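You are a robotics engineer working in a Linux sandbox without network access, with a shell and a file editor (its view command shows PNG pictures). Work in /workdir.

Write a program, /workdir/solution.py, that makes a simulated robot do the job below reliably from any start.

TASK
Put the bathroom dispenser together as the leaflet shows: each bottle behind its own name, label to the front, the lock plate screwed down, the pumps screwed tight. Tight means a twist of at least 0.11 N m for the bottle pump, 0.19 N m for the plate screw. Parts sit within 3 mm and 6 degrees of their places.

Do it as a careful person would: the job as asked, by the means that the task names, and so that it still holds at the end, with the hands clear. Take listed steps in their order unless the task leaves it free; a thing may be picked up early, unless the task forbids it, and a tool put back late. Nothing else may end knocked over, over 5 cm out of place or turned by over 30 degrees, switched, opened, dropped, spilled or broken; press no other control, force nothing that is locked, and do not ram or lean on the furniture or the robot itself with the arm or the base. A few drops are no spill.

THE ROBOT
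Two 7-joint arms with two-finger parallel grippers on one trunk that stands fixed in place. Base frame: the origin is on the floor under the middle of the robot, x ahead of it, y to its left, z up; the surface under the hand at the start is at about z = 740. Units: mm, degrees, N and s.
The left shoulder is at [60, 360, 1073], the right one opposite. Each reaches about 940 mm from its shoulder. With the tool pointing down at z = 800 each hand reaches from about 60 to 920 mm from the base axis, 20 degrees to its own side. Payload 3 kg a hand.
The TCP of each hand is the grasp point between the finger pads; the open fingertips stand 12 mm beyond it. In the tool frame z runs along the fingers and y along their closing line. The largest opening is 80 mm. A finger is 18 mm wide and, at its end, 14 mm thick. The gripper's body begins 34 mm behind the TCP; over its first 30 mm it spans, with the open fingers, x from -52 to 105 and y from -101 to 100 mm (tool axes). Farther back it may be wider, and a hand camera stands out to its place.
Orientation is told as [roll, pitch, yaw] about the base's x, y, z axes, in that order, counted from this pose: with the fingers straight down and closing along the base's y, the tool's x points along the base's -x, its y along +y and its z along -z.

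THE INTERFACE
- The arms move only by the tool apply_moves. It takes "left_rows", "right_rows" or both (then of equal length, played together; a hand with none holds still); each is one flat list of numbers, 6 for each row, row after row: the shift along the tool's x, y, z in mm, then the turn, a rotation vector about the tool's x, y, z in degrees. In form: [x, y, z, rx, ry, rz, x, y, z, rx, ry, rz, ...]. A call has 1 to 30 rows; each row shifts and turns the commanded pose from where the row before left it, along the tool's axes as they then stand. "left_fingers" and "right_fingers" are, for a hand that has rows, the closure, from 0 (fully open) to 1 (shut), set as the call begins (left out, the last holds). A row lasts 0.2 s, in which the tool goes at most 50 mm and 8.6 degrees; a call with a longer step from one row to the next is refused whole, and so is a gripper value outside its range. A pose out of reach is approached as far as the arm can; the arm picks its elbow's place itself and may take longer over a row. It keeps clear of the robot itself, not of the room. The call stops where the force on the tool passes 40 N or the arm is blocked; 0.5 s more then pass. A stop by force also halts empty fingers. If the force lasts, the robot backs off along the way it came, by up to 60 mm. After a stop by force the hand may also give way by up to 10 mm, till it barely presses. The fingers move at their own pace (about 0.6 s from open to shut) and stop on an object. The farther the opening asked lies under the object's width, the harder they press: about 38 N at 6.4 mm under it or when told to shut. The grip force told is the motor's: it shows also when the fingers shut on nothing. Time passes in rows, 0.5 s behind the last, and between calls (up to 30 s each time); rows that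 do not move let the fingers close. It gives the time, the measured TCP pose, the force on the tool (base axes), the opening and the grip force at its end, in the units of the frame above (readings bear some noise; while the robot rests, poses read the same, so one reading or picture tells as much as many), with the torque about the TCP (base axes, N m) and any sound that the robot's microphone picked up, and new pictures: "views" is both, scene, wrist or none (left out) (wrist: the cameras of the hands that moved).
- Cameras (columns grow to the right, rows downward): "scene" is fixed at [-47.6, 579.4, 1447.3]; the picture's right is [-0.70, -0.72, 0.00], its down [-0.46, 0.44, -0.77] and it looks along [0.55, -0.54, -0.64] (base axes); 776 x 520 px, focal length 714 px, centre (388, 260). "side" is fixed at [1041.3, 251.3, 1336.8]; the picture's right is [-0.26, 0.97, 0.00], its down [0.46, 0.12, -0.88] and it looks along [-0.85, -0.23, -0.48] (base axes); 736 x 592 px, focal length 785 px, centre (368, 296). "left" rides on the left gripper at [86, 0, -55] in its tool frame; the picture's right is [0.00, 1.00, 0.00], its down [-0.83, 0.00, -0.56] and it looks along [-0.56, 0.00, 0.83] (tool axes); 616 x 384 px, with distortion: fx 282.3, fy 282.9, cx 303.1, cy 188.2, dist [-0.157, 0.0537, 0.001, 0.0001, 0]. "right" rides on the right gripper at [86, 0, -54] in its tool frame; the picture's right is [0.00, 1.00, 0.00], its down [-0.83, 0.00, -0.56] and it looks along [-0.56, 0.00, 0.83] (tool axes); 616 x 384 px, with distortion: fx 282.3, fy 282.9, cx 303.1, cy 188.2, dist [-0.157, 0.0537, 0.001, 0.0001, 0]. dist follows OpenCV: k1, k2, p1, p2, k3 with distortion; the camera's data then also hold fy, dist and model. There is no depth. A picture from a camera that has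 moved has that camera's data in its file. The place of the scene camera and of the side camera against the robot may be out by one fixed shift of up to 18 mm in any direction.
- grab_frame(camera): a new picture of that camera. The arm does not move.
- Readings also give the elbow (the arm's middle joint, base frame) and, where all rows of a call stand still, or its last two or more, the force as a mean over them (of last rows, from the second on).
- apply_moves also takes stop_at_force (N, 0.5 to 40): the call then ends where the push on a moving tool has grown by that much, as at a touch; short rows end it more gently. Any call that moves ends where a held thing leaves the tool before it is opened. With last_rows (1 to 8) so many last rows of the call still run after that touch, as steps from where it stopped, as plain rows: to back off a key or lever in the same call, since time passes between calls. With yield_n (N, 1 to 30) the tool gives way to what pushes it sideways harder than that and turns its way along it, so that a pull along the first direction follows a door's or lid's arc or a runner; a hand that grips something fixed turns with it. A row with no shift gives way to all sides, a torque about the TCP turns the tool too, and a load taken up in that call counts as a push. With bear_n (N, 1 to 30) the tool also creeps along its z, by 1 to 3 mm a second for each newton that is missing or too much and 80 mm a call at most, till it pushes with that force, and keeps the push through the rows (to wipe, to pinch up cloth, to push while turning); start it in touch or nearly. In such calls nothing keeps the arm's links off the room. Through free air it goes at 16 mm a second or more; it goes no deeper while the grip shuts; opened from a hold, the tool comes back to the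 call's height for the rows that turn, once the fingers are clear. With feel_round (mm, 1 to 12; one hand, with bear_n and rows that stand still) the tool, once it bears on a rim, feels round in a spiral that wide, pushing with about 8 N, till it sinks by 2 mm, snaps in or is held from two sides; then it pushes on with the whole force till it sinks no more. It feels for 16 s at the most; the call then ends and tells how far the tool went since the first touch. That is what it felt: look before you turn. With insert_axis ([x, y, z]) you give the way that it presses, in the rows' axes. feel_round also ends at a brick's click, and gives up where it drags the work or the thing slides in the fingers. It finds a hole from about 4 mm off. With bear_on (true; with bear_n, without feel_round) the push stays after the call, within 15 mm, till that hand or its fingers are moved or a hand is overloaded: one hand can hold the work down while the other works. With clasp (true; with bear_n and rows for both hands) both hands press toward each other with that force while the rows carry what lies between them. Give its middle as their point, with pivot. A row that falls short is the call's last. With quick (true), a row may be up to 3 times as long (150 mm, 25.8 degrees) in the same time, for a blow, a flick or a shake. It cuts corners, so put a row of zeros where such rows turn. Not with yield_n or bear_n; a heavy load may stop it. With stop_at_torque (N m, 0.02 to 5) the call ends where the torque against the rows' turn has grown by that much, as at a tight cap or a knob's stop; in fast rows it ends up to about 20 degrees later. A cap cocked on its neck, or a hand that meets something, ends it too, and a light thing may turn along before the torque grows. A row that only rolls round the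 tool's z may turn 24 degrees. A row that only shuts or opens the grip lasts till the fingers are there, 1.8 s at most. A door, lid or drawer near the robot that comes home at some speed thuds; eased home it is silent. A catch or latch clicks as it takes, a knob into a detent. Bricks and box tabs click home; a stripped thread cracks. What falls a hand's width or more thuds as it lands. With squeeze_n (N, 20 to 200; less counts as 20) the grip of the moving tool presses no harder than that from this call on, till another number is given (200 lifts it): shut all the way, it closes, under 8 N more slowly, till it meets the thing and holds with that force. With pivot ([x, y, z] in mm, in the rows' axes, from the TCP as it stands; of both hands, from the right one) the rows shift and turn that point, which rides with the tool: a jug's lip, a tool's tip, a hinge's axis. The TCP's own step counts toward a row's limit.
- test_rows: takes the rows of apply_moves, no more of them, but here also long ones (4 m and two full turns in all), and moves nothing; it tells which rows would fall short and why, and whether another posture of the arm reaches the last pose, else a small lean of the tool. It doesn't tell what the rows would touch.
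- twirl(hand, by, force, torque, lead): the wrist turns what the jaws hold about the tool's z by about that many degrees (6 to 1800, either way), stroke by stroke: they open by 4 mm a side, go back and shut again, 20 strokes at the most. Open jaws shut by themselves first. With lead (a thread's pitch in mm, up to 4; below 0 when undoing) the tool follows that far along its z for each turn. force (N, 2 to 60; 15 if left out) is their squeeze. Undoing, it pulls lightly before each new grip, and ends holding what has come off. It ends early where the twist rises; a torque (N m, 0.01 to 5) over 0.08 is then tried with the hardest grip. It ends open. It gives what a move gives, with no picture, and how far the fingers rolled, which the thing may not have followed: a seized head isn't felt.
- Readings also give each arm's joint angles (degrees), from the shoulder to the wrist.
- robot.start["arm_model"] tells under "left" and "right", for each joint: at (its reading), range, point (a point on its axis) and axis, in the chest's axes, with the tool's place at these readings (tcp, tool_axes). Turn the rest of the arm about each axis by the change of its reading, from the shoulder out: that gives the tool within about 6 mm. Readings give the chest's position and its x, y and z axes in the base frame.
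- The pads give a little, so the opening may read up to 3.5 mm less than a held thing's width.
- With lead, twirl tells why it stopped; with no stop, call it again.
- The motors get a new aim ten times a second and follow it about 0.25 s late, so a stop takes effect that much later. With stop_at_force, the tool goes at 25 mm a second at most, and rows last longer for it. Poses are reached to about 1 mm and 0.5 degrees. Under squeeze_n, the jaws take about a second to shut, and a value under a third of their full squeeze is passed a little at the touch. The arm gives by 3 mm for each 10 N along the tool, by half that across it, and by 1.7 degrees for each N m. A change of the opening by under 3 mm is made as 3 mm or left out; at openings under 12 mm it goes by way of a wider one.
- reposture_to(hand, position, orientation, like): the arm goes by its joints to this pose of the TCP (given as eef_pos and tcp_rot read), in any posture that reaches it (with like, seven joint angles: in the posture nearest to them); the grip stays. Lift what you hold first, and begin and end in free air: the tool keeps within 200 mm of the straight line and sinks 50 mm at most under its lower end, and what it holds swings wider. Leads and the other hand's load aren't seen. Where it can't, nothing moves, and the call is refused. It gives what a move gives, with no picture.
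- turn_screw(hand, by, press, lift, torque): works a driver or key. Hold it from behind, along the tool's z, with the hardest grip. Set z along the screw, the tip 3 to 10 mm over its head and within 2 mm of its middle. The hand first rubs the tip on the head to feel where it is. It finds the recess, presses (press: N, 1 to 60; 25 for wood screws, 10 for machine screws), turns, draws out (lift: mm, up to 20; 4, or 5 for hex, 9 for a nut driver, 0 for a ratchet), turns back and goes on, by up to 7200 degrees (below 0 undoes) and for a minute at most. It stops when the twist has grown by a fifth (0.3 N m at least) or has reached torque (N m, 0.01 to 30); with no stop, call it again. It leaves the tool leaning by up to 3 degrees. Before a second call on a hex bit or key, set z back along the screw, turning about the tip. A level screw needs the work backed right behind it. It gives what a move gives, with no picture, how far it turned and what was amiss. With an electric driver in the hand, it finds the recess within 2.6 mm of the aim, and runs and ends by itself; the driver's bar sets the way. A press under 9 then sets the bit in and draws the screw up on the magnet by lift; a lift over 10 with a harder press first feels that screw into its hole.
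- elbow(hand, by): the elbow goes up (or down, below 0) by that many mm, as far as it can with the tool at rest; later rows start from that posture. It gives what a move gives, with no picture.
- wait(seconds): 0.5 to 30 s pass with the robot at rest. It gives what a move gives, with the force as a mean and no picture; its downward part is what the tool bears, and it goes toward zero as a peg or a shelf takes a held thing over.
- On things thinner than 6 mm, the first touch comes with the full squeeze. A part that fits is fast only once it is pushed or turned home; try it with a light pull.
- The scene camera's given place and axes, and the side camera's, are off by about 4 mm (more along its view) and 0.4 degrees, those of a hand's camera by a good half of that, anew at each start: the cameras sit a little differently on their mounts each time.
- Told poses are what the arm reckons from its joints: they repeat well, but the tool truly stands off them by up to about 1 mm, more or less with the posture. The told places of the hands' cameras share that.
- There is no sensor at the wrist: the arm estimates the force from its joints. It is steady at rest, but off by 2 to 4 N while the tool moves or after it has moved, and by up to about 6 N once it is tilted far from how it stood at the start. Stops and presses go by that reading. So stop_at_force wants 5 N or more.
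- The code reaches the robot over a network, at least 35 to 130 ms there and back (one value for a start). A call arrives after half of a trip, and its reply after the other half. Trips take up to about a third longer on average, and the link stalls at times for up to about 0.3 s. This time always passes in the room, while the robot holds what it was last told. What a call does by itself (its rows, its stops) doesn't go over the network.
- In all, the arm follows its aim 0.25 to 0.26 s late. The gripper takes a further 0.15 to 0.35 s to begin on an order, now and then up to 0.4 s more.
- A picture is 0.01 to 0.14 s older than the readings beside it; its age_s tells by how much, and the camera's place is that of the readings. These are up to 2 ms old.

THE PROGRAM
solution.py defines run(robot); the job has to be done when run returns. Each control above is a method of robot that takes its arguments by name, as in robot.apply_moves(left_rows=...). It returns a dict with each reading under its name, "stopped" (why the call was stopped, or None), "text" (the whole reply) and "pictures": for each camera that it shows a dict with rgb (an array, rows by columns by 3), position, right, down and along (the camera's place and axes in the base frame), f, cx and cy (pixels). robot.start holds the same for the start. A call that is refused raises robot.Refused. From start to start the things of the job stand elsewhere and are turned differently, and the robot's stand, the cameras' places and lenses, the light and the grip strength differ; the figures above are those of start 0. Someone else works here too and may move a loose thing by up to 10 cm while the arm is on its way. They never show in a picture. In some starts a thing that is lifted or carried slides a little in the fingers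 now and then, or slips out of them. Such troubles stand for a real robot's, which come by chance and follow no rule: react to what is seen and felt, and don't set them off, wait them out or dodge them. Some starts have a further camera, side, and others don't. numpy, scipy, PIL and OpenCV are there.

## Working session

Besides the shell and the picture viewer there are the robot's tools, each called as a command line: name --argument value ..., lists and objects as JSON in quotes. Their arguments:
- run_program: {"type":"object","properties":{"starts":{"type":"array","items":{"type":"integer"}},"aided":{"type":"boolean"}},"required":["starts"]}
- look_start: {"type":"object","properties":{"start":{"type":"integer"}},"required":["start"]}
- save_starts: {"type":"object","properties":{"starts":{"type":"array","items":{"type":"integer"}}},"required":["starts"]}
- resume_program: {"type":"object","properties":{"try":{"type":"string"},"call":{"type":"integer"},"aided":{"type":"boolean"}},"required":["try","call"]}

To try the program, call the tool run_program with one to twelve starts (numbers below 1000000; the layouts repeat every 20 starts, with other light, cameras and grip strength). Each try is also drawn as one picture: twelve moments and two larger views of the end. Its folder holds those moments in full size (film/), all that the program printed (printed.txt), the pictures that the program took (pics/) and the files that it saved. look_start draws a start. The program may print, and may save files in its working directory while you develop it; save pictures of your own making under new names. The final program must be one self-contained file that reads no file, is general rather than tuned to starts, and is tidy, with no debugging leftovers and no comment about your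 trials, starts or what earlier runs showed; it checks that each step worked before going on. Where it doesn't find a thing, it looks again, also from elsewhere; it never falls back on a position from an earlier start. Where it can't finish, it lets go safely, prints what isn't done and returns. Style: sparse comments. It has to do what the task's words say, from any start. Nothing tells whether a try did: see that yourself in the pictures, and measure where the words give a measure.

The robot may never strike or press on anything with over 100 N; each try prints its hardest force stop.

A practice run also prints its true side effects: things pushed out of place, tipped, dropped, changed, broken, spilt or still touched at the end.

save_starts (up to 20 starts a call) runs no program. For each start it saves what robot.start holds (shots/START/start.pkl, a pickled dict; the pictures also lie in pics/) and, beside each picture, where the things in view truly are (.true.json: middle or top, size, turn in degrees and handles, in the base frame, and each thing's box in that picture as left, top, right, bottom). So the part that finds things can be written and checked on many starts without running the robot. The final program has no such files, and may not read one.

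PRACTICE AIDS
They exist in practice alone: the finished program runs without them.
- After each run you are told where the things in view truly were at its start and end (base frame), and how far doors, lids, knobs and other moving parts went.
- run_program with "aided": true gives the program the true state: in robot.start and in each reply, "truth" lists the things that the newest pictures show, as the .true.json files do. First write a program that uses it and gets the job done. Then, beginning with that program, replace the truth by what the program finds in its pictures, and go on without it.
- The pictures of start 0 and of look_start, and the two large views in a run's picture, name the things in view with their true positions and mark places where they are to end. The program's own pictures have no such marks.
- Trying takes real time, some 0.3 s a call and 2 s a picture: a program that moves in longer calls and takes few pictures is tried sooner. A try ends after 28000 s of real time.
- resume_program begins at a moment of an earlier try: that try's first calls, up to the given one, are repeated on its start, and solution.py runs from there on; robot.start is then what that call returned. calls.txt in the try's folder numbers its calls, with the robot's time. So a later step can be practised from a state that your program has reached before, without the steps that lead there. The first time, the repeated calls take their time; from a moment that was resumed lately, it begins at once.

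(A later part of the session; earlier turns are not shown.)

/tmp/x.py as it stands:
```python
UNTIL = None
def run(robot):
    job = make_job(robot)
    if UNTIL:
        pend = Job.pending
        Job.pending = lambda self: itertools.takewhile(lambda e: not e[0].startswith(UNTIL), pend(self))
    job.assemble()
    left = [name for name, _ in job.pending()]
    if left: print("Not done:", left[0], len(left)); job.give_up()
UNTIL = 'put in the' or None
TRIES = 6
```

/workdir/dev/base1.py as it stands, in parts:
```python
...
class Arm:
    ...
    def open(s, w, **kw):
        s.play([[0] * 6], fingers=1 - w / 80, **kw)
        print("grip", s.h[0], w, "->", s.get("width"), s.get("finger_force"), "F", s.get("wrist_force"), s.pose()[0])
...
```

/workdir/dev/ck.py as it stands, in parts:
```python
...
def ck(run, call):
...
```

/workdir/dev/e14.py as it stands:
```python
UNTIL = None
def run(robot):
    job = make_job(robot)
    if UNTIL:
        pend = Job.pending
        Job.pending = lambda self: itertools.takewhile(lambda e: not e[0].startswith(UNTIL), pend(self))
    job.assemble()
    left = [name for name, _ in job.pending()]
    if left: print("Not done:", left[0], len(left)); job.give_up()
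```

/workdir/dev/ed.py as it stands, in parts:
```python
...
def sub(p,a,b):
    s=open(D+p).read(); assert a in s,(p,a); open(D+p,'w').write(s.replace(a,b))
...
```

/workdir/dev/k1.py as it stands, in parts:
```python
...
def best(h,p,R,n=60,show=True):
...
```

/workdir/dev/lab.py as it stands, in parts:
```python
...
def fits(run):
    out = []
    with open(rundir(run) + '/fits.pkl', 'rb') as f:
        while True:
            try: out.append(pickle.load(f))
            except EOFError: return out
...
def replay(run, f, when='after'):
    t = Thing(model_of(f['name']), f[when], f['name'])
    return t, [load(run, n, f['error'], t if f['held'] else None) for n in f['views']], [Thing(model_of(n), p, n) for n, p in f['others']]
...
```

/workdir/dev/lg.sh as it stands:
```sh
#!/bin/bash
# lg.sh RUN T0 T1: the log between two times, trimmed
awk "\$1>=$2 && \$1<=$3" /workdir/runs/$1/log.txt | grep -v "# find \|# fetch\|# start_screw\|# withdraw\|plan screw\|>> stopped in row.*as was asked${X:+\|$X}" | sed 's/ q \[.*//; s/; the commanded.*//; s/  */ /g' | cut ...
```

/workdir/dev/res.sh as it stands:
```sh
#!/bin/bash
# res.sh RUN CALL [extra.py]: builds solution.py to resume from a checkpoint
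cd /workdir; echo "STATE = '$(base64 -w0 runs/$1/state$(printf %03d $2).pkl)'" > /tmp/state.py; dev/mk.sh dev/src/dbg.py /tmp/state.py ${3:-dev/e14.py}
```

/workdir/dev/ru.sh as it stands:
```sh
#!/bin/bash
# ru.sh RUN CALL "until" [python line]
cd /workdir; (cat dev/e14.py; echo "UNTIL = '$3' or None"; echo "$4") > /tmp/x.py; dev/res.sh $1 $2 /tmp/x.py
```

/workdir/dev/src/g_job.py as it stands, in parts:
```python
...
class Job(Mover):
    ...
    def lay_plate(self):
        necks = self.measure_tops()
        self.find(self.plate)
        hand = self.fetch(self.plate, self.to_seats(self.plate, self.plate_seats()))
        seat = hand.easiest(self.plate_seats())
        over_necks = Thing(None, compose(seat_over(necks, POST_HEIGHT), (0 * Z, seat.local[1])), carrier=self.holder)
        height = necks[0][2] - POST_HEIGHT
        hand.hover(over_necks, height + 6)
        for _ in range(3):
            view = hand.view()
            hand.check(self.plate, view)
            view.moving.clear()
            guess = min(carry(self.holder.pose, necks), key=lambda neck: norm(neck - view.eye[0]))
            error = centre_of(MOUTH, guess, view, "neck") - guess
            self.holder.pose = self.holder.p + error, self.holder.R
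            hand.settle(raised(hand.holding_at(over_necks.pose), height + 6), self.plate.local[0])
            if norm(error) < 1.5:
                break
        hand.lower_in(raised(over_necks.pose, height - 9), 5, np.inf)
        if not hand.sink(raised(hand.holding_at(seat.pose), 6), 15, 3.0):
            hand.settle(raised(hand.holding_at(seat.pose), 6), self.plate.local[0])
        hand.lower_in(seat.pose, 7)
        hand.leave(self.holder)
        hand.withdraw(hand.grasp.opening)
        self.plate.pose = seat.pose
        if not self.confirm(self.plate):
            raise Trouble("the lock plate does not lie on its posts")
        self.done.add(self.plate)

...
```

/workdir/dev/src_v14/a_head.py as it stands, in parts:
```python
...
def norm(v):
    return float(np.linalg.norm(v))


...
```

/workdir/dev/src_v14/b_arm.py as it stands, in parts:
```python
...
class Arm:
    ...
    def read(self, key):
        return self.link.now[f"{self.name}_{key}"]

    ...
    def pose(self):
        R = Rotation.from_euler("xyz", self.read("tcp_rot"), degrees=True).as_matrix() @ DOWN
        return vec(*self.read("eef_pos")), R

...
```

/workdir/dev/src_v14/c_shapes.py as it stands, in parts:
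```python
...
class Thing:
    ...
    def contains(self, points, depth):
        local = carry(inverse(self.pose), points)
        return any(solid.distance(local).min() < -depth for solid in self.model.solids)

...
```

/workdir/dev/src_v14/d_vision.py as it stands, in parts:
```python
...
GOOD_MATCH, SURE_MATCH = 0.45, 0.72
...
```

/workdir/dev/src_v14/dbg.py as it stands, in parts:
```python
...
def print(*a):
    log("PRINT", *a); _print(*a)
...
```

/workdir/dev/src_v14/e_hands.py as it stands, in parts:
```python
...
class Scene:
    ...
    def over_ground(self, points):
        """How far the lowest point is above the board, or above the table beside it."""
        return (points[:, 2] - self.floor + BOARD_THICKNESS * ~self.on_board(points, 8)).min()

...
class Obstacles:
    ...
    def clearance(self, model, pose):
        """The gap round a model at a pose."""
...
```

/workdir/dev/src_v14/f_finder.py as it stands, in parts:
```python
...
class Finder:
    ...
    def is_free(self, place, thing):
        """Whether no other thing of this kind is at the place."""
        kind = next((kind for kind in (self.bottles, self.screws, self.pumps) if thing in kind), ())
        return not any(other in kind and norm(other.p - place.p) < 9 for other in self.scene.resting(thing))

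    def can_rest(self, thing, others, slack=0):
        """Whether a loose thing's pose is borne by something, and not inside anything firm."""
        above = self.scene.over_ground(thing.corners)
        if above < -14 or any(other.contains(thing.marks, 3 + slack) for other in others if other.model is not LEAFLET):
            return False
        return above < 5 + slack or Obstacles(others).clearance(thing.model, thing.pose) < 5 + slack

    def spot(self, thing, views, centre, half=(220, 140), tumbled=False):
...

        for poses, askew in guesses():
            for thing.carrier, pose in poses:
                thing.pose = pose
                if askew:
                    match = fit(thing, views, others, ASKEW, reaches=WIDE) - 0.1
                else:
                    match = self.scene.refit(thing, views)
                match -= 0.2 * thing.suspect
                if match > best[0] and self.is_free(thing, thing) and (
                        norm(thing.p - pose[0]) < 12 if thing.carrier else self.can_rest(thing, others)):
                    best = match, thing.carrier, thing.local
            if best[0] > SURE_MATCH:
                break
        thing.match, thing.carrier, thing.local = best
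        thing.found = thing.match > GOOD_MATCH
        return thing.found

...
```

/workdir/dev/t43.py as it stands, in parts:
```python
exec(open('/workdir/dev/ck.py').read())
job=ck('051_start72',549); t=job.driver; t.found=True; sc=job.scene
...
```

```bash
cd /workdir; cat > /tmp/t.py <<'E'
exec(open('/workdir/dev/ck.py').read())
run='066_start90'
F=[f for f in fits(run) if f['views']==[84,85,86] and f['name']=='lock plate']
f=max(F,key=lambda f:f['match'])
t,views,others=replay(run,f)
job=ck(run,330)
sc=job.scene
print(sc.over_ground(t.corners),[(o.name,o.contains(t.marks,3)) for o in others], Obstacles(others).clearance(t.model,t.pose))
print([ (q['name'],q['centre'],q['tilt']) for q in f['truth']])
print([(round(f['match'],2)) for f in F])
E
python /tmp/t.py; SC=1 python dev/show.py 066_start90 84:plate 85:plate 86:plate 87:plate; sed -n '/^class Thing/,$p' dev/src/c_shapes.py; grep -n "^PLATE\|^REST" -A4 dev/src/c_shapes.py | head -60
```

```text
0.39679655974919115 [('stands', False), ('leaflet', False), ('holder', False), ('screwdriver', False), ('shampoo bottle', False), ('shower gel bottle', False), ('lotion bottle', False), ('screw', False), ('screw', False), ('pump', False), ('pump', True), ('pump', False)] -2.4572293939286283
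[('shampoo dispenser bottle', [513.0, 20.0, 829.0], 0), ('shower gel dispenser bottle', [513.0, -50.0, 829.0], 0), ('lotion dispenser bottle', [513.0, -120.0, 829.0], 0), ('lock plate', [415.0, -309.0, 759.0], 163), ('bottle pump', [351.0, -255.0, 823.0], 0), ('bottle pump', [389.0, -339.0, 763.0], 81), ('bottle pump', [481.0, -275.0, 823.0], 0), ('plate screw', [337.0, 138.0, 753.0], 78), ('plate screw', [354.0, 50.0, 753.0], 78), ('cross screwdriver', [328.0, -110.0, 765.0], 0), ('dispenser job board', [428.0, -50.0, 800.0], 0), ('dispenser holder', [513.0, -50.0, 811.0], 0), ('dispenser leaflet', [685.0, -50.0, 873.0], 0)]
[np.float32(0.48), np.float32(0.55), np.float32(1.0)]
class Thing:
    """A model at a pose. The pose is kept in the frame of the hand or thing that carries it, if any."""

    def __init__(self, model, pose, name="", found=True, carrier=None):
        self.model, self.local, self.name, self.found, self.carrier = model, pose, name, found, carrier
        self.match, self.support, self.doubted, self.phantoms = 0.0, 0.0, None, []

    @property
    def pose(self):
        return compose(self.carrier.pose, self.local) if self.carrier else self.local

    @pose.setter
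    def pose(self, pose):
        self.local = compose(inverse(self.carrier.pose), pose) if self.carrier else pose

    def pass_to(self, carrier):
        pose, self.carrier = self.pose, carrier
        self.pose = pose

    @property
    def held(self):
        return isinstance(self.carrier, Arm)

    @property
    def crosswise(self):
        return self.held and self.carrier.grasp.rough

    def rides_on(self, other):
        return isinstance(self.carrier, Thing) and (self.carrier is other or self.carrier.rides_on(other))

    @property
    def p(self):
        return self.pose[0]

    @property
    def R(self):
        return self.pose[1]

    @property
    def yaw(self):
        return heading(self.R[:, 0])

    @property
    def roll(self):
        """The way down, or the way that the fingers on it point, as an angle about its own axis."""
        roll = heading(self.local[1][2] if self.held else -self.R[2])
        return roll - wrap(roll, 90) * (self.model in BOTTLES.values())

    @property
    def lies(self):
        return abs(self.R[2, 2]) < 0.7

    @property
    def fallen(self):
        """Whether it has to be stood up before it can be used."""
        return self.crosswise if self.held else bool(self.R[2, 2] < 0.9)

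    @property
    def tipped(self):
        """Whether it rests on its side, and is to be gripped across."""
        return bool(self.fallen and self.model.sides)

    @property
    def middle(self):
        return carry(self.pose, self.model.middle)

    @property
    def corners(self):
        return carry(self.pose, self.model.corners)

    @property
    def marks(self):
        """A few points all over it."""
        cloud = self.model.cloud
        return carry(self.pose, cloud[np.linspace(0, len(cloud) - 1, 40).astype(int)])

    @property
    def suspect(self):
        """Whether it is at a place where a closer look has missed it before."""
        return any(norm(self.middle - phantom) < 8 for phantom in self.phantoms)

    @property
    def doubles(self):
        poses = [] if self.carrier else [compose(self.pose, double) for double in self.model.doubles]
        return [pose for pose in poses if self.lies or pose[1][2, 2] > 0]

    def at(self, *local):
        return carry(self.pose, vec(*local))

    def seat(self, *local, yaw=0.0):
        """A place on it, which moves with it."""
        return Thing(None, upright(local, yaw), carrier=self)

    def contains(self, points, depth):
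        local = carry(inverse(self.pose), points)
        return any(solid.distance(local).min() < -depth for solid in self.model.solids)

    def hides(self, origin, points, grow=0.0):
        back = inverse(self.pose)
        origin, points = carry(back, origin), carry(back, points)
        return np.any([solid.crossed(origin, points, grow=grow) for solid in self.model.solids], axis=0)


def rectangle(half_x, half_y, z):
    return vec((1, 1, 0), (-1, 1, 0), (-1, -1, 0), (1, -1, 0)) * (half_x, half_y, 0) + Z * z


def border(half_x, half_y, z, n=(5, 12)):
    return np.vstack([lattice(np.linspace(-half_x, half_x, n[0]), (-half_y, half_y), z),
                      lattice((-half_x, half_x), np.linspace(-half_y, half_y, n[1]), z)])


def from_above(points, yaws, opening, width):
    """Grasps in the order of their points and yaws, the earlier ones preferred."""
    return [Grasp((vec(*p), pointing(yaw)), opening, width, i + 0.3 * (j // 2))
            for i, p in enumerate(points) for j, yaw in enumerate(yaws)]


FINGERTIP = 12.0
FINGER_ENDS = lattice((-9.5, 9.5), (-25, 25), FINGERTIP)
PALM = Solid(np.vstack([lattice((-19, 19), (-102, 102), (-110, -39)), lattice((-18, 18), (-97, 97), -34),
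                        ring((0, 0, -97), 32, 8)]))
HAND_BODY = [block((-53, -19), (-16, 16), (-81, -45)), block((75, 108), (-13, 13), (-83, -47)),
             Solid(np.vstack([lattice(20, (-8, 8), (-102, -86)), lattice(80, (-8, 8), (-78, -62))])),
             rod([(-300, 62), (-150, 62), (-108, 46)]), block((-31, 31), (-95, 95), (-155, -104))]


@lru_cache(None)
def gripper(opening, whole=True):
    solids, inner = [], opening / 2
    for side in (1, -1):
        solids.append(block((-9.5, 9.5), (side * inner, side * (inner + 14.5)), (-8, FINGERTIP)))
        solids.append(Solid(np.vstack([lattice((-10, 10), (side * inner, side * (inner + 15)), -4),
                                       lattice((-11, 11), (side * (inner + 6), side * (inner + 29)), -34)])))
    return Model(solids + [PALM] + HAND_BODY * whole, spacing=10.0)


STEEL, SHINY = 2, 3
LEVEL = np.eye(3)
TABLE_HEIGHT, BOARD_THICKNESS = 740.0, 10.0
BOARD_HALF = vec(140, 340)
STANDS = ((-70, -205), (-30, -295), (60, -225))
STAND_HEIGHT = 110.0
SCREW_HOLES = ((-100, 85), (-100, 145))
BLOCK_HEIGHT = 16.0
REST_HEIGHT = 12.0
POCKETS = (70.0, 0.0, -70.0)
POCKET_FLOOR, POCKET_RIM = 12.0, 38.0
POSTS = (122.0, -122.0)
POST_HEIGHT = 122.0
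PLATE_THICKNESS = 5.0
BOTTLE_HEIGHT = 134.0
LENGTHWISE = [upright((0, y, 0)) for y in range(-98, 99, 14) if y]

FIXTURES = Model(
    [rod([(0, 12), (STAND_HEIGHT, 12)], "grey", at=at) for at in STANDS]
    + [block((-112, -88), (73, 157), (0, BLOCK_HEIGHT), "wood")]
    + [block((-45, 5), (y - 5, y + 5), (0, REST_HEIGHT), "wood", outlined=False) for y in (-90, 90)], spacing=4.0)

BOARD = Model(
    FIXTURES.solids + [block((-140, 140), (-340, 340), (-BOARD_THICKNESS, 0), "board")],
    spots=[("wood", 1.0, border(132, 332, 0)), ("wood", -1.0, border(152, 352, 0))],
    stances=[Stance(LEVEL, 0, range(-32, 33, 4))])

LEAFLET = Model(
    [Solid(np.vstack([lattice((152, 360), (-222, 222), -10), lattice((280, 290), (-222, 222), 260)]))],
    spots=[("plain", weight, vec(*[(161 + 0.47 * z, side * y, z) for side in (1, -1) for y in ys for z in (0, 15, 30)]))
           for weight, ys in ((1.0, range(165, 210, 10)), (-1.0, range(215, 260, 10)))], spacing=14.0)

HOLDER = Model(
    [block((-42, 42), (-136.3, 136.3), (4, 10.5), "dark", -1)]
    + [block((-30, 30), (y - 30, y + 30), (10.5, POCKET_RIM), "dark", -1, outlined=False) for y in POCKETS]
    + [rod([(10.5, 8), (POST_HEIGHT, 8)], "grey", at=(0, y), outlined=False) for y in POSTS],
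    rims=[(ring((0, y, POST_HEIGHT), 8.2), 1) for y in POSTS],
    spots=[("dark", 1.0, border(36, 130, 11)), ("dark", -1.0, border(50, 144, 4))],
    stances=[Stance(LEVEL, 0, range(-90, 90, 3))], doubles=LENGTHWISE)
POST_TOP = Model([rod([(-2, 8), (0, 8)], outlined=False)], rims=[(ring((0, 0, 0), 8.2), 1), (ring((0, 0, 0), 2.7, 12), -1)])
NAME_TAG = lattice(-30, np.arange(-22, 23, 2), (16, 19, 22, 25))

# Gripped near an end, the plate can be dragged but not lifted.
PLATE_GRIPS = [Grasp((vec(0, y, z), spin(X * lean) @ pointing(yaw)), 56, 44, abs(y) / 50 + abs(lean) / 20, True)
               for y in range(-126, 127, 9) for z, lean in ((8, 0), (12.7, 0), (8, 35), (8, -35)) for yaw in (90, -90)]
PLATE = Model(
    [block((-22, 22), (-134, 134), (0, PLATE_THICKNESS), "light", outlined=False)],
    rims=[(rectangle(22, 134, PLATE_THICKNESS), SHINY)]
    + [(ring((0, y, PLATE_THICKNESS), 13), -1) for y in POCKETS]
    + [(ring((0, y, PLATE_THICKNESS), 2.75, 12), -1) for y in POSTS],
    spots=[("light", 0.9, border(18, 130, 6)), ("grey", 0.1, border(18, 130, 6)), ("light", -0.6, border(28, 140, 6)),
           ("light", -0.4, np.vstack([ring((0, y, 6), 7, 4) for y in POCKETS]))],
    stances=[Stance(LEVEL, height, range(-90, 90, 3)) for height in (REST_HEIGHT, 0)],
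    grasps=from_above([(0, 0, 10), (0, 0, 12.7)], (90, -90), 60, 44),
    makeshifts=[grasp for grasp in PLATE_GRIPS if abs(grasp.pose[0][1]) < 85]
    + [Grasp((vec(-19 * np.sign(roll), y, 2.5), spin(Y * -roll) @ pointing(yaw)), 24, 5, 2 + abs(y) / 50, True)
       for y in (35, -35, 75, -75) for roll in (90, -90) for yaw in (90, -90)],
    in_hand=(FIRM, SLID), rolls=(0, 25, -25, 55, -55, 90), doubles=LENGTHWISE)
HOLE = Model([rod([(-1, 5), (0, 5)], outlined=False)], rims=[(ring((0, 0, 0), 2.9, 16), -1)])


SIDES = (0, 90, 180, 270)


def bottle_model(colour):
    walls = [lattice((-a, a), (-b, b), (2.5, 107)) for a, b in ((24.8, 23), (23, 24.8))]
    body = np.vstack(walls + [rectangle(23, 23, z) for z in (0, 109)])
    return Model(
        [Solid(body, colour), rod([(109, 12.3), (BOTTLE_HEIGHT, 12.3)], colour)],
        rims=[(ring((0, 0, BOTTLE_HEIGHT), 8.9), -1)],
        spots=[(colour, 0.6, border(20, 20, 102, (3, 3))), (colour, 0.4, border(20, 20, 24, (3, 3))),
               (colour, -0.4, border(32, 32, 102, (4, 4))), (colour, -0.4, border(32, 32, 24, (4, 4)))],
        stances=[Stance(LEVEL, 0, range(0, 90, 6)), Stance(spin(Y * 90), 25, range(0, 360, 6))],
        grasps=from_above([(0, 0, 104)], (90, -90, 0, 180), 66, 50)
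        + [Grasp((Z * z, pointing(yaw, lean)), 66, 50, 1 + abs(lean) / 15)
           for yaw in SIDES for z, lean in ((104, 15), (104, -15), (101, 30), (101, -30))]
        + [Grasp((Z * 124, pointing(yaw, lean)), 44, 24.6, 1 + abs(lean) / 15, True)
           for yaw in range(0, 360, 45) for lean in (0, 20, -20)],
        rolls=(0, 30, -30), doubles=[(Z * 109, spin(X * 180))],
        sides=[Side(95, 66, 50, (45, 35, 55), 10), Side(60, 66, 50, (0, 25, -25), 14), Side(25, 66, 50, (0, -25), 14)])


BOTTLES = {name: bottle_model(colour)
           for name, colour in (("shampoo", "orange"), ("shower gel", "green"), ("lotion", "light"))}
MOUTH = Model([rod([(-2, 12.3), (0, 12.3)], outlined=False)], rims=[(ring((0, 0, 0), 8.9), -1)])
LABEL = lattice(-25, np.arange(-17, 18), np.arange(43, 86)).reshape(35, 43, 3)

# A pump's origin is where its collar is gripped, and its nozzle points along -x.
PUMP_STANDING, PUMP_LOOSE, PUMP_TIGHT = 3.0, 9.5, 3.0
PUMP_TUBE = 108.0
PUMP_PITCH, PUMP_TURNS = 3.0, 2
NOZZLE = Model([block((-29.5, -10), (-3.5, 3.5), (21, 28))])
PUMP = Model(
    [rod([(17, 10.5), (27.7, 10.5), (29, 9)], "dark", -1), rod([(3, 5), (17, 5)], "grey", outlined=False),
     rod([(-16, 16.5), (2, 16.5), (3, 15.3)], "dark", -1), rod([(-36, 7.25), (-16, 7.25)], "light", 1),
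     rod([(-PUMP_TUBE, 2.75), (-36, 2.75)], "light", 1), block((-29.5, 0), (-3.5, 3.5), (21, 28), "dark", -1)],
    spots=[("dark", 0.4, lattice((-12, 0, 12), 0, (-12, -2))), ("grey", 0.3, lattice((-6, 6), 0, (20, 26))),
           ("dark", 0.2, lattice((-19, -22, -25, -28), 0, 24.5)), ("grey", 0.6, lattice(0, 0, np.arange(-104, -20, 8))),
           ("grey", -0.4, lattice((-9, 9), 0, np.arange(-104, -40, 16))), ("dark", -0.5, lattice((-24, 24), 0, (-12, -2)))],
    stances=[Stance(spin(Y * 90) @ spin(Z * roll), 16.5, range(0, 360, 3)) for roll in (115, -115)],
    grasps=from_above([(0, 0, 0)], (0, 180, 20, 200, -20, 160), 50, 33)
    + [Grasp((0 * Z, spin(Y * lean) @ pointing(yaw)), 50, 33, lean / 8) for lean in (15, 25) for yaw in (0, 180)],
    sides=[Side(-5, 50, 33, (45, 35, 55, 0), 3)],
    squeeze=30, spacing=4.0, standing=ROUND, in_hand=(FIRM, SLID), rolls=(0, 115, 230))

# A screw's origin is the top of its head.
SCREW_LENGTH, SCREW_HEAD, SCREW_LOOSE = 16.0, 4.0, 8.7
SCREW_PITCH = 0.8
SCREW = Model(
    [rod([(-SCREW_HEAD, 4.5), (-0.6, 4.5), (0, 4)], "steel"),
     rod([(-SCREW_LENGTH, 1.6), (1 - SCREW_LENGTH, 2.3), (-SCREW_HEAD, 2.3)], "steel", STEEL)],
    rims=[(ring((0, 0, 0), 4.3), STEEL)], details=HOLE.rims * 2,
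    spots=[("steel", 0.5, lattice(0, (-3, 0, 3), -2)), ("steel", 0.5, lattice(0, 0, (-6, -10, -14))),
           ("wood", 1.0, lattice(0, (-7, 7), (-10, -14))),
           ("wood", 1.0, vec((0, 0, 6), (0, 9, -2), (0, -9, -2), (0, 0, -22)))],
    stances=[Stance(tilt, level + height, yaws) for level in (0, BLOCK_HEIGHT)
             for tilt, height, yaws in ((LEVEL, SCREW_LENGTH, (0, 90)), (spin(Y * 78), 5.2, range(0, 360, 12)))],
    grasps=from_above([(0, 0, 8.7)], [yaw + half for yaw in range(0, 180, 30) for half in (0, 180)], 20, 9),
    sides=[Side(3.5, 20, 9, back=7)], squeeze=30, spacing=2.0, standing=ROUND, in_hand=())

# The driver's origin is the end of its handle, which is a little flatter along x.
DRIVER_TIP = vec(0, 0, 204)
DRIVER = Model(
    [Solid(rod(profile).corners * (0.94, 1, 1), *look) for profile, *look in (
        ([(0, 9), (4, 14.3), (11, 16.5), (17.5, 16.7)], "yellow"), ([(17.5, 16.7), (48, 16.5), (78, 13)], "dark", -1),
        ([(78, 13), (96, 13.5), (102, 10.5), (105.5, 7.5)], "yellow"))]
    + [rod([(105.5, 2.7), (197.5, 2.7), (DRIVER_TIP[2], 0.3)], "grey")],
    spots=[("yellow", 0.4, lattice(0, (-8, 0, 8), (6, 13))), ("yellow", 0.4, lattice(0, (-6, 0, 6), (86, 98))),
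           ("dark", 0.4, lattice(0, (-8, 8), (32, 50, 68))), ("grey", 0.3, lattice(0, 0, np.arange(115, 200, 12))),
           ("dark", -0.3, lattice(0, (-24, 24), (32, 50, 68)))],
    stances=[Stance(spin(Y * 92.8), 16.8, range(0, 360, 3))],
    grasps=[Grasp((Z * 26, spin(Z * roll)), 56, 31.8) for roll in (90, 270)],
    sides=[Side(92, 50, 27, (0, 20, -20), 1)], squeeze=60, spacing=4.0)
236:REST_HEIGHT = 12.0
237-POCKETS = (70.0, 0.0, -70.0)
238-POCKET_FLOOR, POCKET_RIM = 12.0, 38.0
239-POSTS = (122.0, -122.0)
240-POST_HEIGHT = 122.0
241:PLATE_THICKNESS = 5.0
242-BOTTLE_HEIGHT = 134.0
243-LENGTHWISE = [upright((0, y, 0)) for y in range(-98, 99, 14) if y]
244-
245-FIXTURES = Model(
--
271:PLATE_GRIPS = [Grasp((vec(0, y, z), spin(X * lean) @ pointing(yaw)), 56, 44, abs(y) / 50 + abs(lean) / 20, True)
272-               for y in range(-126, 127, 9) for z, lean in ((8, 0), (12.7, 0), (8, 35), (8, -35)) for yaw in (90, -90)]
273:PLATE = Model(
274-    [block((-22, 22), (-134, 134), (0, PLATE_THICKNESS), "light", outlined=False)],
275-    rims=[(rectangle(22, 134, PLATE_THICKNESS), SHINY)]
276-    + [(ring((0, y, PLATE_THICKNESS), 13), -1) for y in POCKETS]
277-    + [(ring((0, y, PLATE_THICKNESS), 2.75, 12), -1) for y in POSTS],
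```

View /workdir/viz/m1.png

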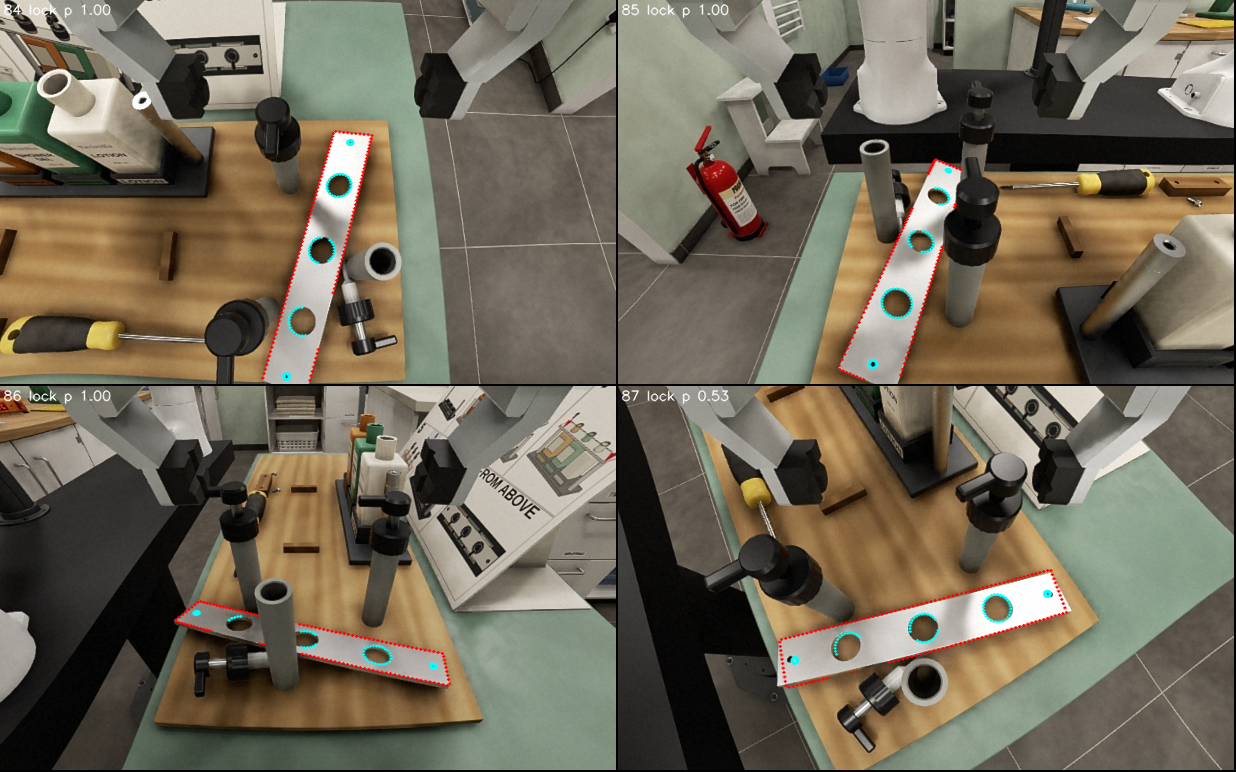

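```bash
cd /workdir; python - <<'E'
exec(open('/workdir/dev/ed.py').read())
sub('f_finder.py', """                match -= 0.2 * thing.suspect
                if match > best[0] and self.is_free(thing, thing) and (
                        norm(thing.p - pose[0]) < 12 if thing.carrier else self.can_rest(thing, others)):""", """                match -= 0.2 * thing.suspect
                slack = 5 * (askew and match > SURE_MATCH)
                if match > best[0] and self.is_free(thing, thing) and (
                        norm(thing.p - pose[0]) < 12 if thing.carrier else self.can_rest(thing, others, slack)):""")
E
grep -n "SURE_MATCH =\|GOOD_MATCH," dev/src/*.py | head -3; (timeout 550 python dev/mock.py 0 7 > /tmp/mock.txt 2>&1 &) ; timeout 560 python dev/mc.py plate 20 0 2>&1 | tail -25; tail -30 /tmp/mock.txt
```

```text
dev/src/d_vision.py:9:GOOD_MATCH, SURE_MATCH = 0.45, 0.72
dev/src/f_finder.py:137:        best = GOOD_MATCH, thing.carrier, thing.local
1 L9  [ -16. -198.] yaw 35 sh- sh- sw sh- sh- sw sh- sh- sw sh 15s  right load hits screwdriver -2; left load hits screwdriver -2; right load hits pump -1
4 L14 [ -25. -193.] yaw 26 sh 9s  right load hits screwdriver -2
7 L18 [ -18. -224.] yaw -62 sh- sh- sw sh- sh- sw- sh- sh- sw- sh- sh- sw- 4s no hand can get at the lock plate 
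19 L11 [ -13. -206.] yaw 33 sh- sh- sw sh- sh- sw sh- sh- sw sh 11s  right load hits screwdriver -2; left load hits screwdriver -2
plate fails 1 of 20 sweeps 3
L0 (428, 50) 31s lotion:r4.1 shampo:r2.9 lock p:r0.6 shower:l0.1 screw:r3.4 screw:r4.3 screwd:l0.5 pump:r0.0 pump:l0.6 pump:l0.9
     start_screw: right load hits stands -0; hand_over: hands near 13; set_pump: right load hits stands -6; set_pump: left load hits stands -6
```

```bash
cd /workdir; tail -5 /tmp/mock.txt; grep -n "=====\|PRINT" runs/056_start99/log.txt | sed -n 10,40p | cut -c1-150; dev/ru.sh 056_start99 577 "put a pump"
```

```text
L0 (428, 50) 31s lotion:r4.1 shampo:r2.9 lock p:r0.6 shower:l0.1 screw:r3.4 screw:r4.3 screwd:l0.5 pump:r0.0 pump:l0.6 pump:l0.9
     start_screw: right load hits stands -0; hand_over: hands near 13; set_pump: right load hits stands -6; set_pump: left load hits stands -6
356: 506 ===== turn in the left screw call 326
382: 650 ===== turn in the right screw call 432
404: 721 ===== tighten the right screw call 487
454: 818 ===== tighten the left screw call 541
476: 856 ===== put the screwdriver back call 565
479: 860 PRINT Could not put the screwdriver back: the screwdriver slipped in the fingers.
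488: 881 ===== put the screwdriver back call 577
493: 894 PRINT Could not put the screwdriver back: the screwdriver is not where it was.
506: 916 ===== put the screwdriver back call 593
512: 930 PRINT Could not put the screwdriver back: the screwdriver is not where it was.
528: 965 PRINT Could not take stock: the screwdriver is not where it was.
540: 987 ===== put the screwdriver back call 625
545:1000 PRINT Could not put the screwdriver back: the screwdriver is not where it was.
555:1020 PRINT Could not take stock: the screwdriver slipped in the fingers.
559:1036 ===== put the screwdriver back call 651
621:1150 ===== put a pump on the lotion bottle call 696
670:1223 ===== tighten the pump on the lotion bottle call 730
713:1319 ===== put a pump on the shower gel bottle call 783
755:1371 ===== tighten the pump on the shower gel bottle call 815
798:1466 ===== put a pump on the shampoo bottle call 870
915:1685 ===== tighten the pump on the shampoo bottle call 970
959:1780 ===== look the dispenser over call 1023
2924 solution.py
```

resume_program --try "056_start99" --call 577 --aided true

```text
start 99: the program ran to its end; ended at 1286 s after 187 calls; force stops 2, the hardest at 40 N; side effects: none; picture: runs/067_start99/film.png
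truly, at the start (base frame, mm): shampoo dispenser bottle middle [453.0, 150.0, 817.0], turned -90.0 degrees; shower gel dispenser bottle middle [598.0, 140.0, 817.0], turned -90.0 degrees; lotion dispenser bottle middle [529.0, 67.0, 817.0], turned -135.0 degrees; lock plate middle [508.0, -150.0, 764.0], turned -90.0 degrees; bottle pump middle [451.0, -355.0, 823.0], turned -90.0 degrees; bottle pump middle [500.0, -403.0, 764.0], turned 84.0 degrees; bottle pump middle [581.0, -375.0, 823.0], turned -90.0 degrees; plate screw middle [428.0, -5.0, 762.0], turned -90.0 degrees; plate screw middle [428.0, -65.0, 762.0], turned -90.0 degrees; cross screwdriver middle [428.0, -210.0, 765.0], turned -90.0 degrees; dispenser job board middle [528.0, -150.0, 800.0], turned -90.0 degrees; dispenser holder middle [613.0, -150.0, 811.0], turned -90.0 degrees
truly, at the end (base frame, mm): shampoo dispenser bottle middle [613.0, -80.0, 829.0], turned -90.0 degrees; shower gel dispenser bottle middle [612.0, -150.0, 829.0], turned -90.0 degrees; lotion dispenser bottle middle [611.0, -220.0, 829.0], turned -91.0 degrees; lock plate middle [612.0, -150.0, 875.0], turned -91.0 degrees; bottle pump middle [451.0, -355.0, 823.0], turned -90.0 degrees; bottle pump middle [500.0, -402.0, 764.0], turned 84.0 degrees; bottle pump middle [581.0, -375.0, 823.0], turned -90.0 degrees; plate screw middle [613.0, -28.0, 873.0], turned 112.0 degrees; cross screwdriver middle [427.0, -210.0, 765.0], turned -89.0 degrees; dispenser job board middle [528.0, -150.0, 800.0], turned -90.0 degrees; dispenser holder middle [612.0, -150.0, 811.0], turned -91.0 degrees; dispenser leaflet middle [793.0, -160.0, 873.0], turned -90.0 degrees
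Could not put the screwdriver back: the screwdriver is not where it was.
Could not put the screwdriver back: the right arm was stopped: stopped in row 13 (right hand): the force on the tool passed its limit at 40 N (the readings are from after the stop); the commanded pose is now the measured one.
Could not put the screwdriver back: there is no room to put the screwdriver down.
Could not take stock: there is no room to put the screwdriver down.
Could not put the screwdriver back: the right arm was stopped: stopped in row 15 (right hand): the force on the tool passed its limit at 40 N (the readings are from after the stop); the commanded pose is now the measured one.
Could not put the screwdriver back: there is no room to put the screwdriver down.
Could not put the screwdriver back: the right arm was stopped: stopped in row 1 (right hand): the held thing left the tool; the commanded pose is now the measured one.
```

```bash
cd /workdir; X="settle" W=190 dev/lg.sh 067_start99 880 1290 | head -100
```

```text
 895 view 88 left [482.1 182.1 917. ] [-0.3, 40.0, 89.4]
 895 fit screwdrive m0.38 v88 [479.4 12.8 848.7] yaw 88.6 tilt 109.8 d [-2.8 1.2 3.1] 1.1 HELD | err -1.3 -0.2 -47.9 tyaw -180 tilt 20
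 895 fit screwdrive m0.44 v88 [479.3 7. 850. ] yaw 88.6 tilt 109.9 d [-2.9 -4.6 4.5] 1.1 HELD | err -1.3 -6.1 -46.7 tyaw -180 tilt 20
 895 PRINT Could not put the screwdriver back: the screwdriver is not where it was.
 903 is_caught -> False r [482.4 17.9 890.2] [70.0, 0.0, 0.0] F [-2.6, 0.1, -2.1] Tz -0.34 w 19.6
 906 # find_load call 589
 907 view 89 right [ 482.4 17.9 1062.3] [70.0, 0.0, 0.0]
 907 fit screwdrive m0.11 v89 [ 486. 12.9 1017.2] yaw 90.2 tilt 110.0 d [ 3.8 1.1 -0.4] 0.5 HELD | err 2.6 -0.3 -51.6 tyaw -180 tilt 20
 907 fit screwdrive m0.13 v89 [ 482.7 25.8 1012.5] yaw 89.3 tilt 110.0 d [ 0.5 2.8 -1. ] 0.4 HELD | err 0.9 12.7 -56.4 tyaw -180 tilt 20
 907 fit screwdrive m0.17 v89 [ 474.7 6.9 1019.2] yaw 103.7 tilt 109.6 d [-4.9 -4.4 1.5] 2.8 HELD | err -31.1 -8.7 -48.9 tyaw -180 tilt 20
 907 fit screwdrive m0.24 v89 [ 489.5 10.4 1018.2] yaw 60.9 tilt 107.5 d [ 3.1 -0.5 0.2] 1.4 HELD | err 53.9 -13.6 -46.5 tyaw -180 tilt 20
 907 fit screwdrive m0.42 v89 [ 475.2 3.9 1020.5] yaw 36.7 tilt 102.2 d [-9.9 -0.9 0.3] 4.7 HELD | err 72.2 -45.5 -35.1 tyaw -180 tilt 20
 907 fit screwdrive m0.46 v89 [ 473.9 2.9 1020.8] yaw 36.8 tilt 102.3 d [-11. -2.3 0.8] 3.2 HELD | err 70.7 -46.5 -34.9 tyaw -180 tilt 20
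 907 fit screwdrive m0.58 v89 [ 496.3 4.6 1020.3] yaw -25.5 tilt 81.0 d [ 5.6 6. -2.1] 3.4 HELD | err 104.3 -147.7 2.2 tyaw -180 tilt 20
 907 fit screwdrive m0.63 v89 [ 514. 12.8 1017.3] yaw 10.6 tilt 93.8 d [-1.3 4.3 -1.6] 1.5 HELD | err 131.1 -77.5 -23.5 tyaw -180 tilt 20
 922 view 90 left [ 549.4 -152.6 930.6] [-0.1, -14.1, -0.1]
 922 fit holder m0.97 v90 [ 612.2 -150. 749.5] yaw -0.5 tilt 0.0 d [0.3 0.3 0. ] 0.0 | err 0.2 1.0 1.5 tyaw -1 tilt 0
 922 ===== put the screwdriver back call 593
 922 # return_driver call 593
 922 # put_aside right call 593
 922 # set_down right call 593
 929 >> stopped in row 13 (right hand): the force on the tool passed its limit at 40 N (the readings are from after the stop); the command
 929 PRINT Could not put the screwdriver back: the right arm was stopped: stopped in row 13 (right hand): the force on the tool passed its limit at 40 N (the readings are from after the stop
 935 is_caught -> False r [ 359. -213.3 932.5] [-0.1, -9.0, 45.2] F [-2.8, 1.2, -2.1] Tz 0.0 w 19.6
 936 # find_load call 602
 937 view 91 right [ 358.3 -213.3 971.5] [-0.1, -9.0, 45.2]
 937 fit screwdrive m0.39 v91 [ 411.8 -222.1 969.1] yaw 45.2 tilt 91.5 d [-1. -1.1 3. ] 0.7 HELD | err 117.6 50.3 85.3 tyaw 156 tilt 85
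 937 fit screwdrive m0.45 v91 [ 414.5 -219.3 968.2] yaw 45.3 tilt 85.2 d [ 1.4 1.4 -2.4] 1.0 HELD | err 120.0 52.9 95.8 tyaw 156 tilt 85
 937 fit screwdrive m0.58 v91 [ 417. -216.8 971.2] yaw 45.2 tilt 84.3 d [-0.3 -0.3 -0.5] 0.0 HELD | err 122.4 55.3 100.4 tyaw 156 tilt 85
 937 fit screwdrive m0.71 v91 [ 378.3 -255.6 1003.2] yaw -44.8 tilt 29.0 d [-3. -3. 0.3] 1.2 HELD | err -22.6 -90.5 211.4 tyaw 156 tilt 85
 950 view 92 left [ 558.1 -123.5 930.5] [-0.1, -13.8, -30.0]
 950 fit holder m0.97 v92 [ 612.1 -150.1 749.5] yaw -0.5 tilt 0.0 d [-0.1 -0.1 0. ] 0.0 | err 0.1 0.9 1.5 tyaw -1 tilt 0
 950 ===== put the screwdriver back call 606
 950 # return_driver call 606
 950 # put_aside right call 606
 950 PRINT Could not put the screwdriver back: there is no room to put the screwdriver down.
 957 is_caught -> False r [ 498.1 -399.2 1087.3] [-0.1, -9.0, 45.2] F [-1.3, 1.1, -0.4] Tz -0.08 w 19.6
 959 # find_load call 614
 959 view 93 right [ 497.6 -399.7 1117.5] [-0.1, -9.0, 45.2]
 959 fit screwdrive m0.41 v93 [ 550.6 -408.7 1085.4] yaw 45.4 tilt 133.3 d [2.1 2.2 1.5] 1.7 HELD | err 97.7 30.2 -11.6 tyaw 156 tilt 85
 959 fit screwdrive m0.57 v93 [ 548.1 -411.3 1076.2] yaw 45.3 tilt 128.3 d [-0.5 -0.4 -1.7] 3.4 HELD | err 99.4 31.7 -14.0 tyaw 156 tilt 85
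 963 view 94 left [ 549.4 -153.2 930.7] [0.3, -14.2, -0.4]
 963 fit holder m0.95 v94 [ 612.2 -150. 749.5] yaw -0.5 tilt 0.0 d [0.2 0.1 0. ] 0.0 | err 0.2 1.0 1.5 tyaw -1 tilt 0
 963 # return_driver call 618
 963 # put_aside right call 618
 963 PRINT Could not take stock: there is no room to put the screwdriver down.
 970 is_caught -> False r [ 498.2 -399.5 1085.8] [-0.1, -9.0, 45.2] F [-1.9, 0.7, -1.1] Tz -0.01 w 19.6
 971 # find_load call 626
 972 view 95 right [ 498.2 -399.6 1115.2] [-0.1, -9.0, 45.2]
 972 fit screwdrive m0.54 v95 [ 548.2 -411.8 1071. ] yaw 45.3 tilt 125.7 d [-0.5 -0.6 -2.9] 2.6 HELD | err 100.5 33.1 -13.5 tyaw 156 tilt 85
 972 fit screwdrive m0.57 v95 [ 546.7 -413.2 1071.6] yaw 45.3 tilt 125.4 d [-2. -2. -2.2] 2.8 HELD | err 99.1 31.9 -12.5 tyaw 156 tilt 85
 972 fit screwdrive m0.58 v95 [ 546.8 -413.2 1071.5] yaw 45.3 tilt 125.4 d [-1.9 -2. 3.7] 2.8 HELD | err 99.3 31.9 -12.6 tyaw 156 tilt 85
 974 view 96 left [ 550.1 -153.3 931.2] [0.3, -14.2, -0.4]
 974 fit holder m0.97 v96 [ 612.2 -150. 749.5] yaw -0.5 tilt 0.0 d [-0.1 -0. 0. ] 0.0 | err 0.2 1.0 1.5 tyaw -1 tilt 0
 974 ===== put the screwdriver back call 630
 974 # return_driver call 630
 974 # put_aside right call 630
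 974 # set_down right call 630
 983 >> stopped in row 15 (right hand): the force on the tool passed its limit at 40 N (the readings are from after the stop); the command
 983 PRINT Could not put the screwdriver back: the right arm was stopped: stopped in row 15 (right hand): the force on the tool passed its limit at 40 N (the readings are from after the stop
 990 is_caught -> False r [442. -75.3 863.3] [-0.1, -43.4, 90.1] F [-1.1, -0.8, -0.2] Tz -0.24 w 19.6
 992 # find_load call 639
 993 view 97 right [442.3 -75.6 987.9] [-0.1, -43.4, 90.1]
 993 fit screwdrive m0.36 v97 [486.2 -27.2 968.3] yaw 90.3 tilt 91.7 d [-0.1 1.4 1.9] 0.4 HELD | err 47.7 75.7 29.4 tyaw -176 tilt 79
 993 fit screwdrive m0.50 v97 [486.2 -21.9 972.6] yaw 90.1 tilt 93.2 d [-0. 6.7 6.2] 1.9 HELD | err 48.0 80.9 31.0 tyaw -176 tilt 79
1002 view 98 left [ 558.2 -122.9 931.4] [-0.1, -14.0, -30.2]
1002 fit holder m0.94 v98 [ 611.8 -150. 749.5] yaw -0.5 tilt 0.0 d [-0.4 0. 0. ] 0.0 | err -0.2 0.0 1.5 tyaw -1 tilt 0
1002 ===== put the screwdriver back call 643
1002 # return_driver call 643
1002 # put_aside right call 643
1002 PRINT Could not put the screwdriver back: there is no room to put the screwdriver down.
1010 is_caught -> False r [ 499.2 -399.9 957.1] [-0.1, -43.4, 90.1] F [-2.2, -1.2, -0.2] Tz -0.33 w 19.6
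1011 # find_load call 651
1012 view 99 right [ 499.2 -400. 987.3] [-0.1, -43.4, 90.1]
1012 fit screwdrive m0.45 v99 [ 543.1 -344.1 972.5] yaw 90.1 tilt 91.1 d [-0. 2.3 0.5] 2.1 HELD | err 47.9 82.9 35.6 tyaw -176 tilt 79
1012 fit screwdrive m0.50 v99 [ 543.1 -346.5 975.2] yaw 90.1 tilt 92.7 d [ 0. -0.1 3.2] 0.5 HELD | err 47.9 80.4 35.5 tyaw -176 tilt 79
1015 view 100 left [ 550.2 -153. 931.9] [0.0, -13.7, 0.0]
1015 fit holder m0.98 v100 [ 612.1 -149.5 749.5] yaw -0.5 tilt 0.0 d [0.4 0.5 0. ] 0.0 | err 0.1 0.5 1.5 tyaw -1 tilt 0
1015 ===== put the screwdriver back call 655
1015 # return_driver call 655
1015 # put_aside right call 655
1015 # set_down right call 655
1025 sink -> True r [438.9 -83.2 789.5] [0.0, -42.0, 90.2] F [-3.1, -1.9, -1.2] Tz -0.21 w 19.6
1025 lower -> 6.9 r [438.9 -83.2 789.5] [0.0, -42.0, 90.2] F [-3.1, -1.9, -1.2] Tz -0.21 w 19.6
1036 view 101 left [485. 155.9 949.6] [0.0, -14.0, -90.0]
1040 view 102 left [564.7 74.9 950.7] [-0.2, -13.9, -179.5]
1046 view 103 left [ 429.3 76. 1009.6] [0.0, 0.0, 0.3]
1046 # spot screwdriver call 669
1046 fit screwdrive m0.19 v101,102,103 [460.6 -7.4 766.3] yaw -92.6 tilt 92.8 d [-3. 0.7 0. ] 0.4 | err -8.0 -114.1 -3.6 tyaw 175 tilt 22
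1046 fit screwdrive m0.30 v101,102,103 [458.9 -3.1 759.2] yaw -89.7 tilt 82.4 d [-4.6 5. -7.2] 11.3 | err -4.5 -109.2 7.7 tyaw 175 tilt 22
1046 fit screwdrive m0.33 v101,102,103 [461.9 -4.8 755.5] yaw -94.0 tilt 76.7 d [ -1.5 -0.3 -12.3] 7.2 | err -9.0 -108.8 14.0 tyaw 175 tilt 22
1058 view 104 left [558.7 71.1 964.6] [-0.2, 18.0, 0.0]
1064 view 105 left [608.7 69.4 950.9] [-0.1, -14.0, -180.0]
1068 view 106 left [529.9 151.2 950.7] [0.2, -14.2, -89.8]
1068 # spot screwdriver call 675
1068 fit screwdrive m0.27 v104,105,106 [456.2 -4.9 766.3] yaw -87.4 tilt 92.8 d [-4.6 4.1 0. ] 2.6 | err -3.3 -111.7 -3.6 tyaw 175 tilt 22
1068 fit screwdrive m0.31 v104,105,106 [458.1 0.2 762.5] yaw -89.5 tilt 95.4 d [-2.7 9.2 -3.9] 2.8 | err -5.1 -106.4 -12.1 tyaw 175 tilt 22
1068 fit screwdrive m0.32 v104,105,106 [469.1 1.2 764.8] yaw -128.6 tilt 97.7 d [-3.6 -1.7 -1.6] 8.1 | err -58.0 -82.8 -13.8 tyaw 175 tilt 22
1086 view 107 right [ 561. -149.9 961.7] [-0.1, 0.0, 179.9]
1090 view 108 right [ 528.8 -228.4 948.9] [0.4, -14.1, 89.9]
```

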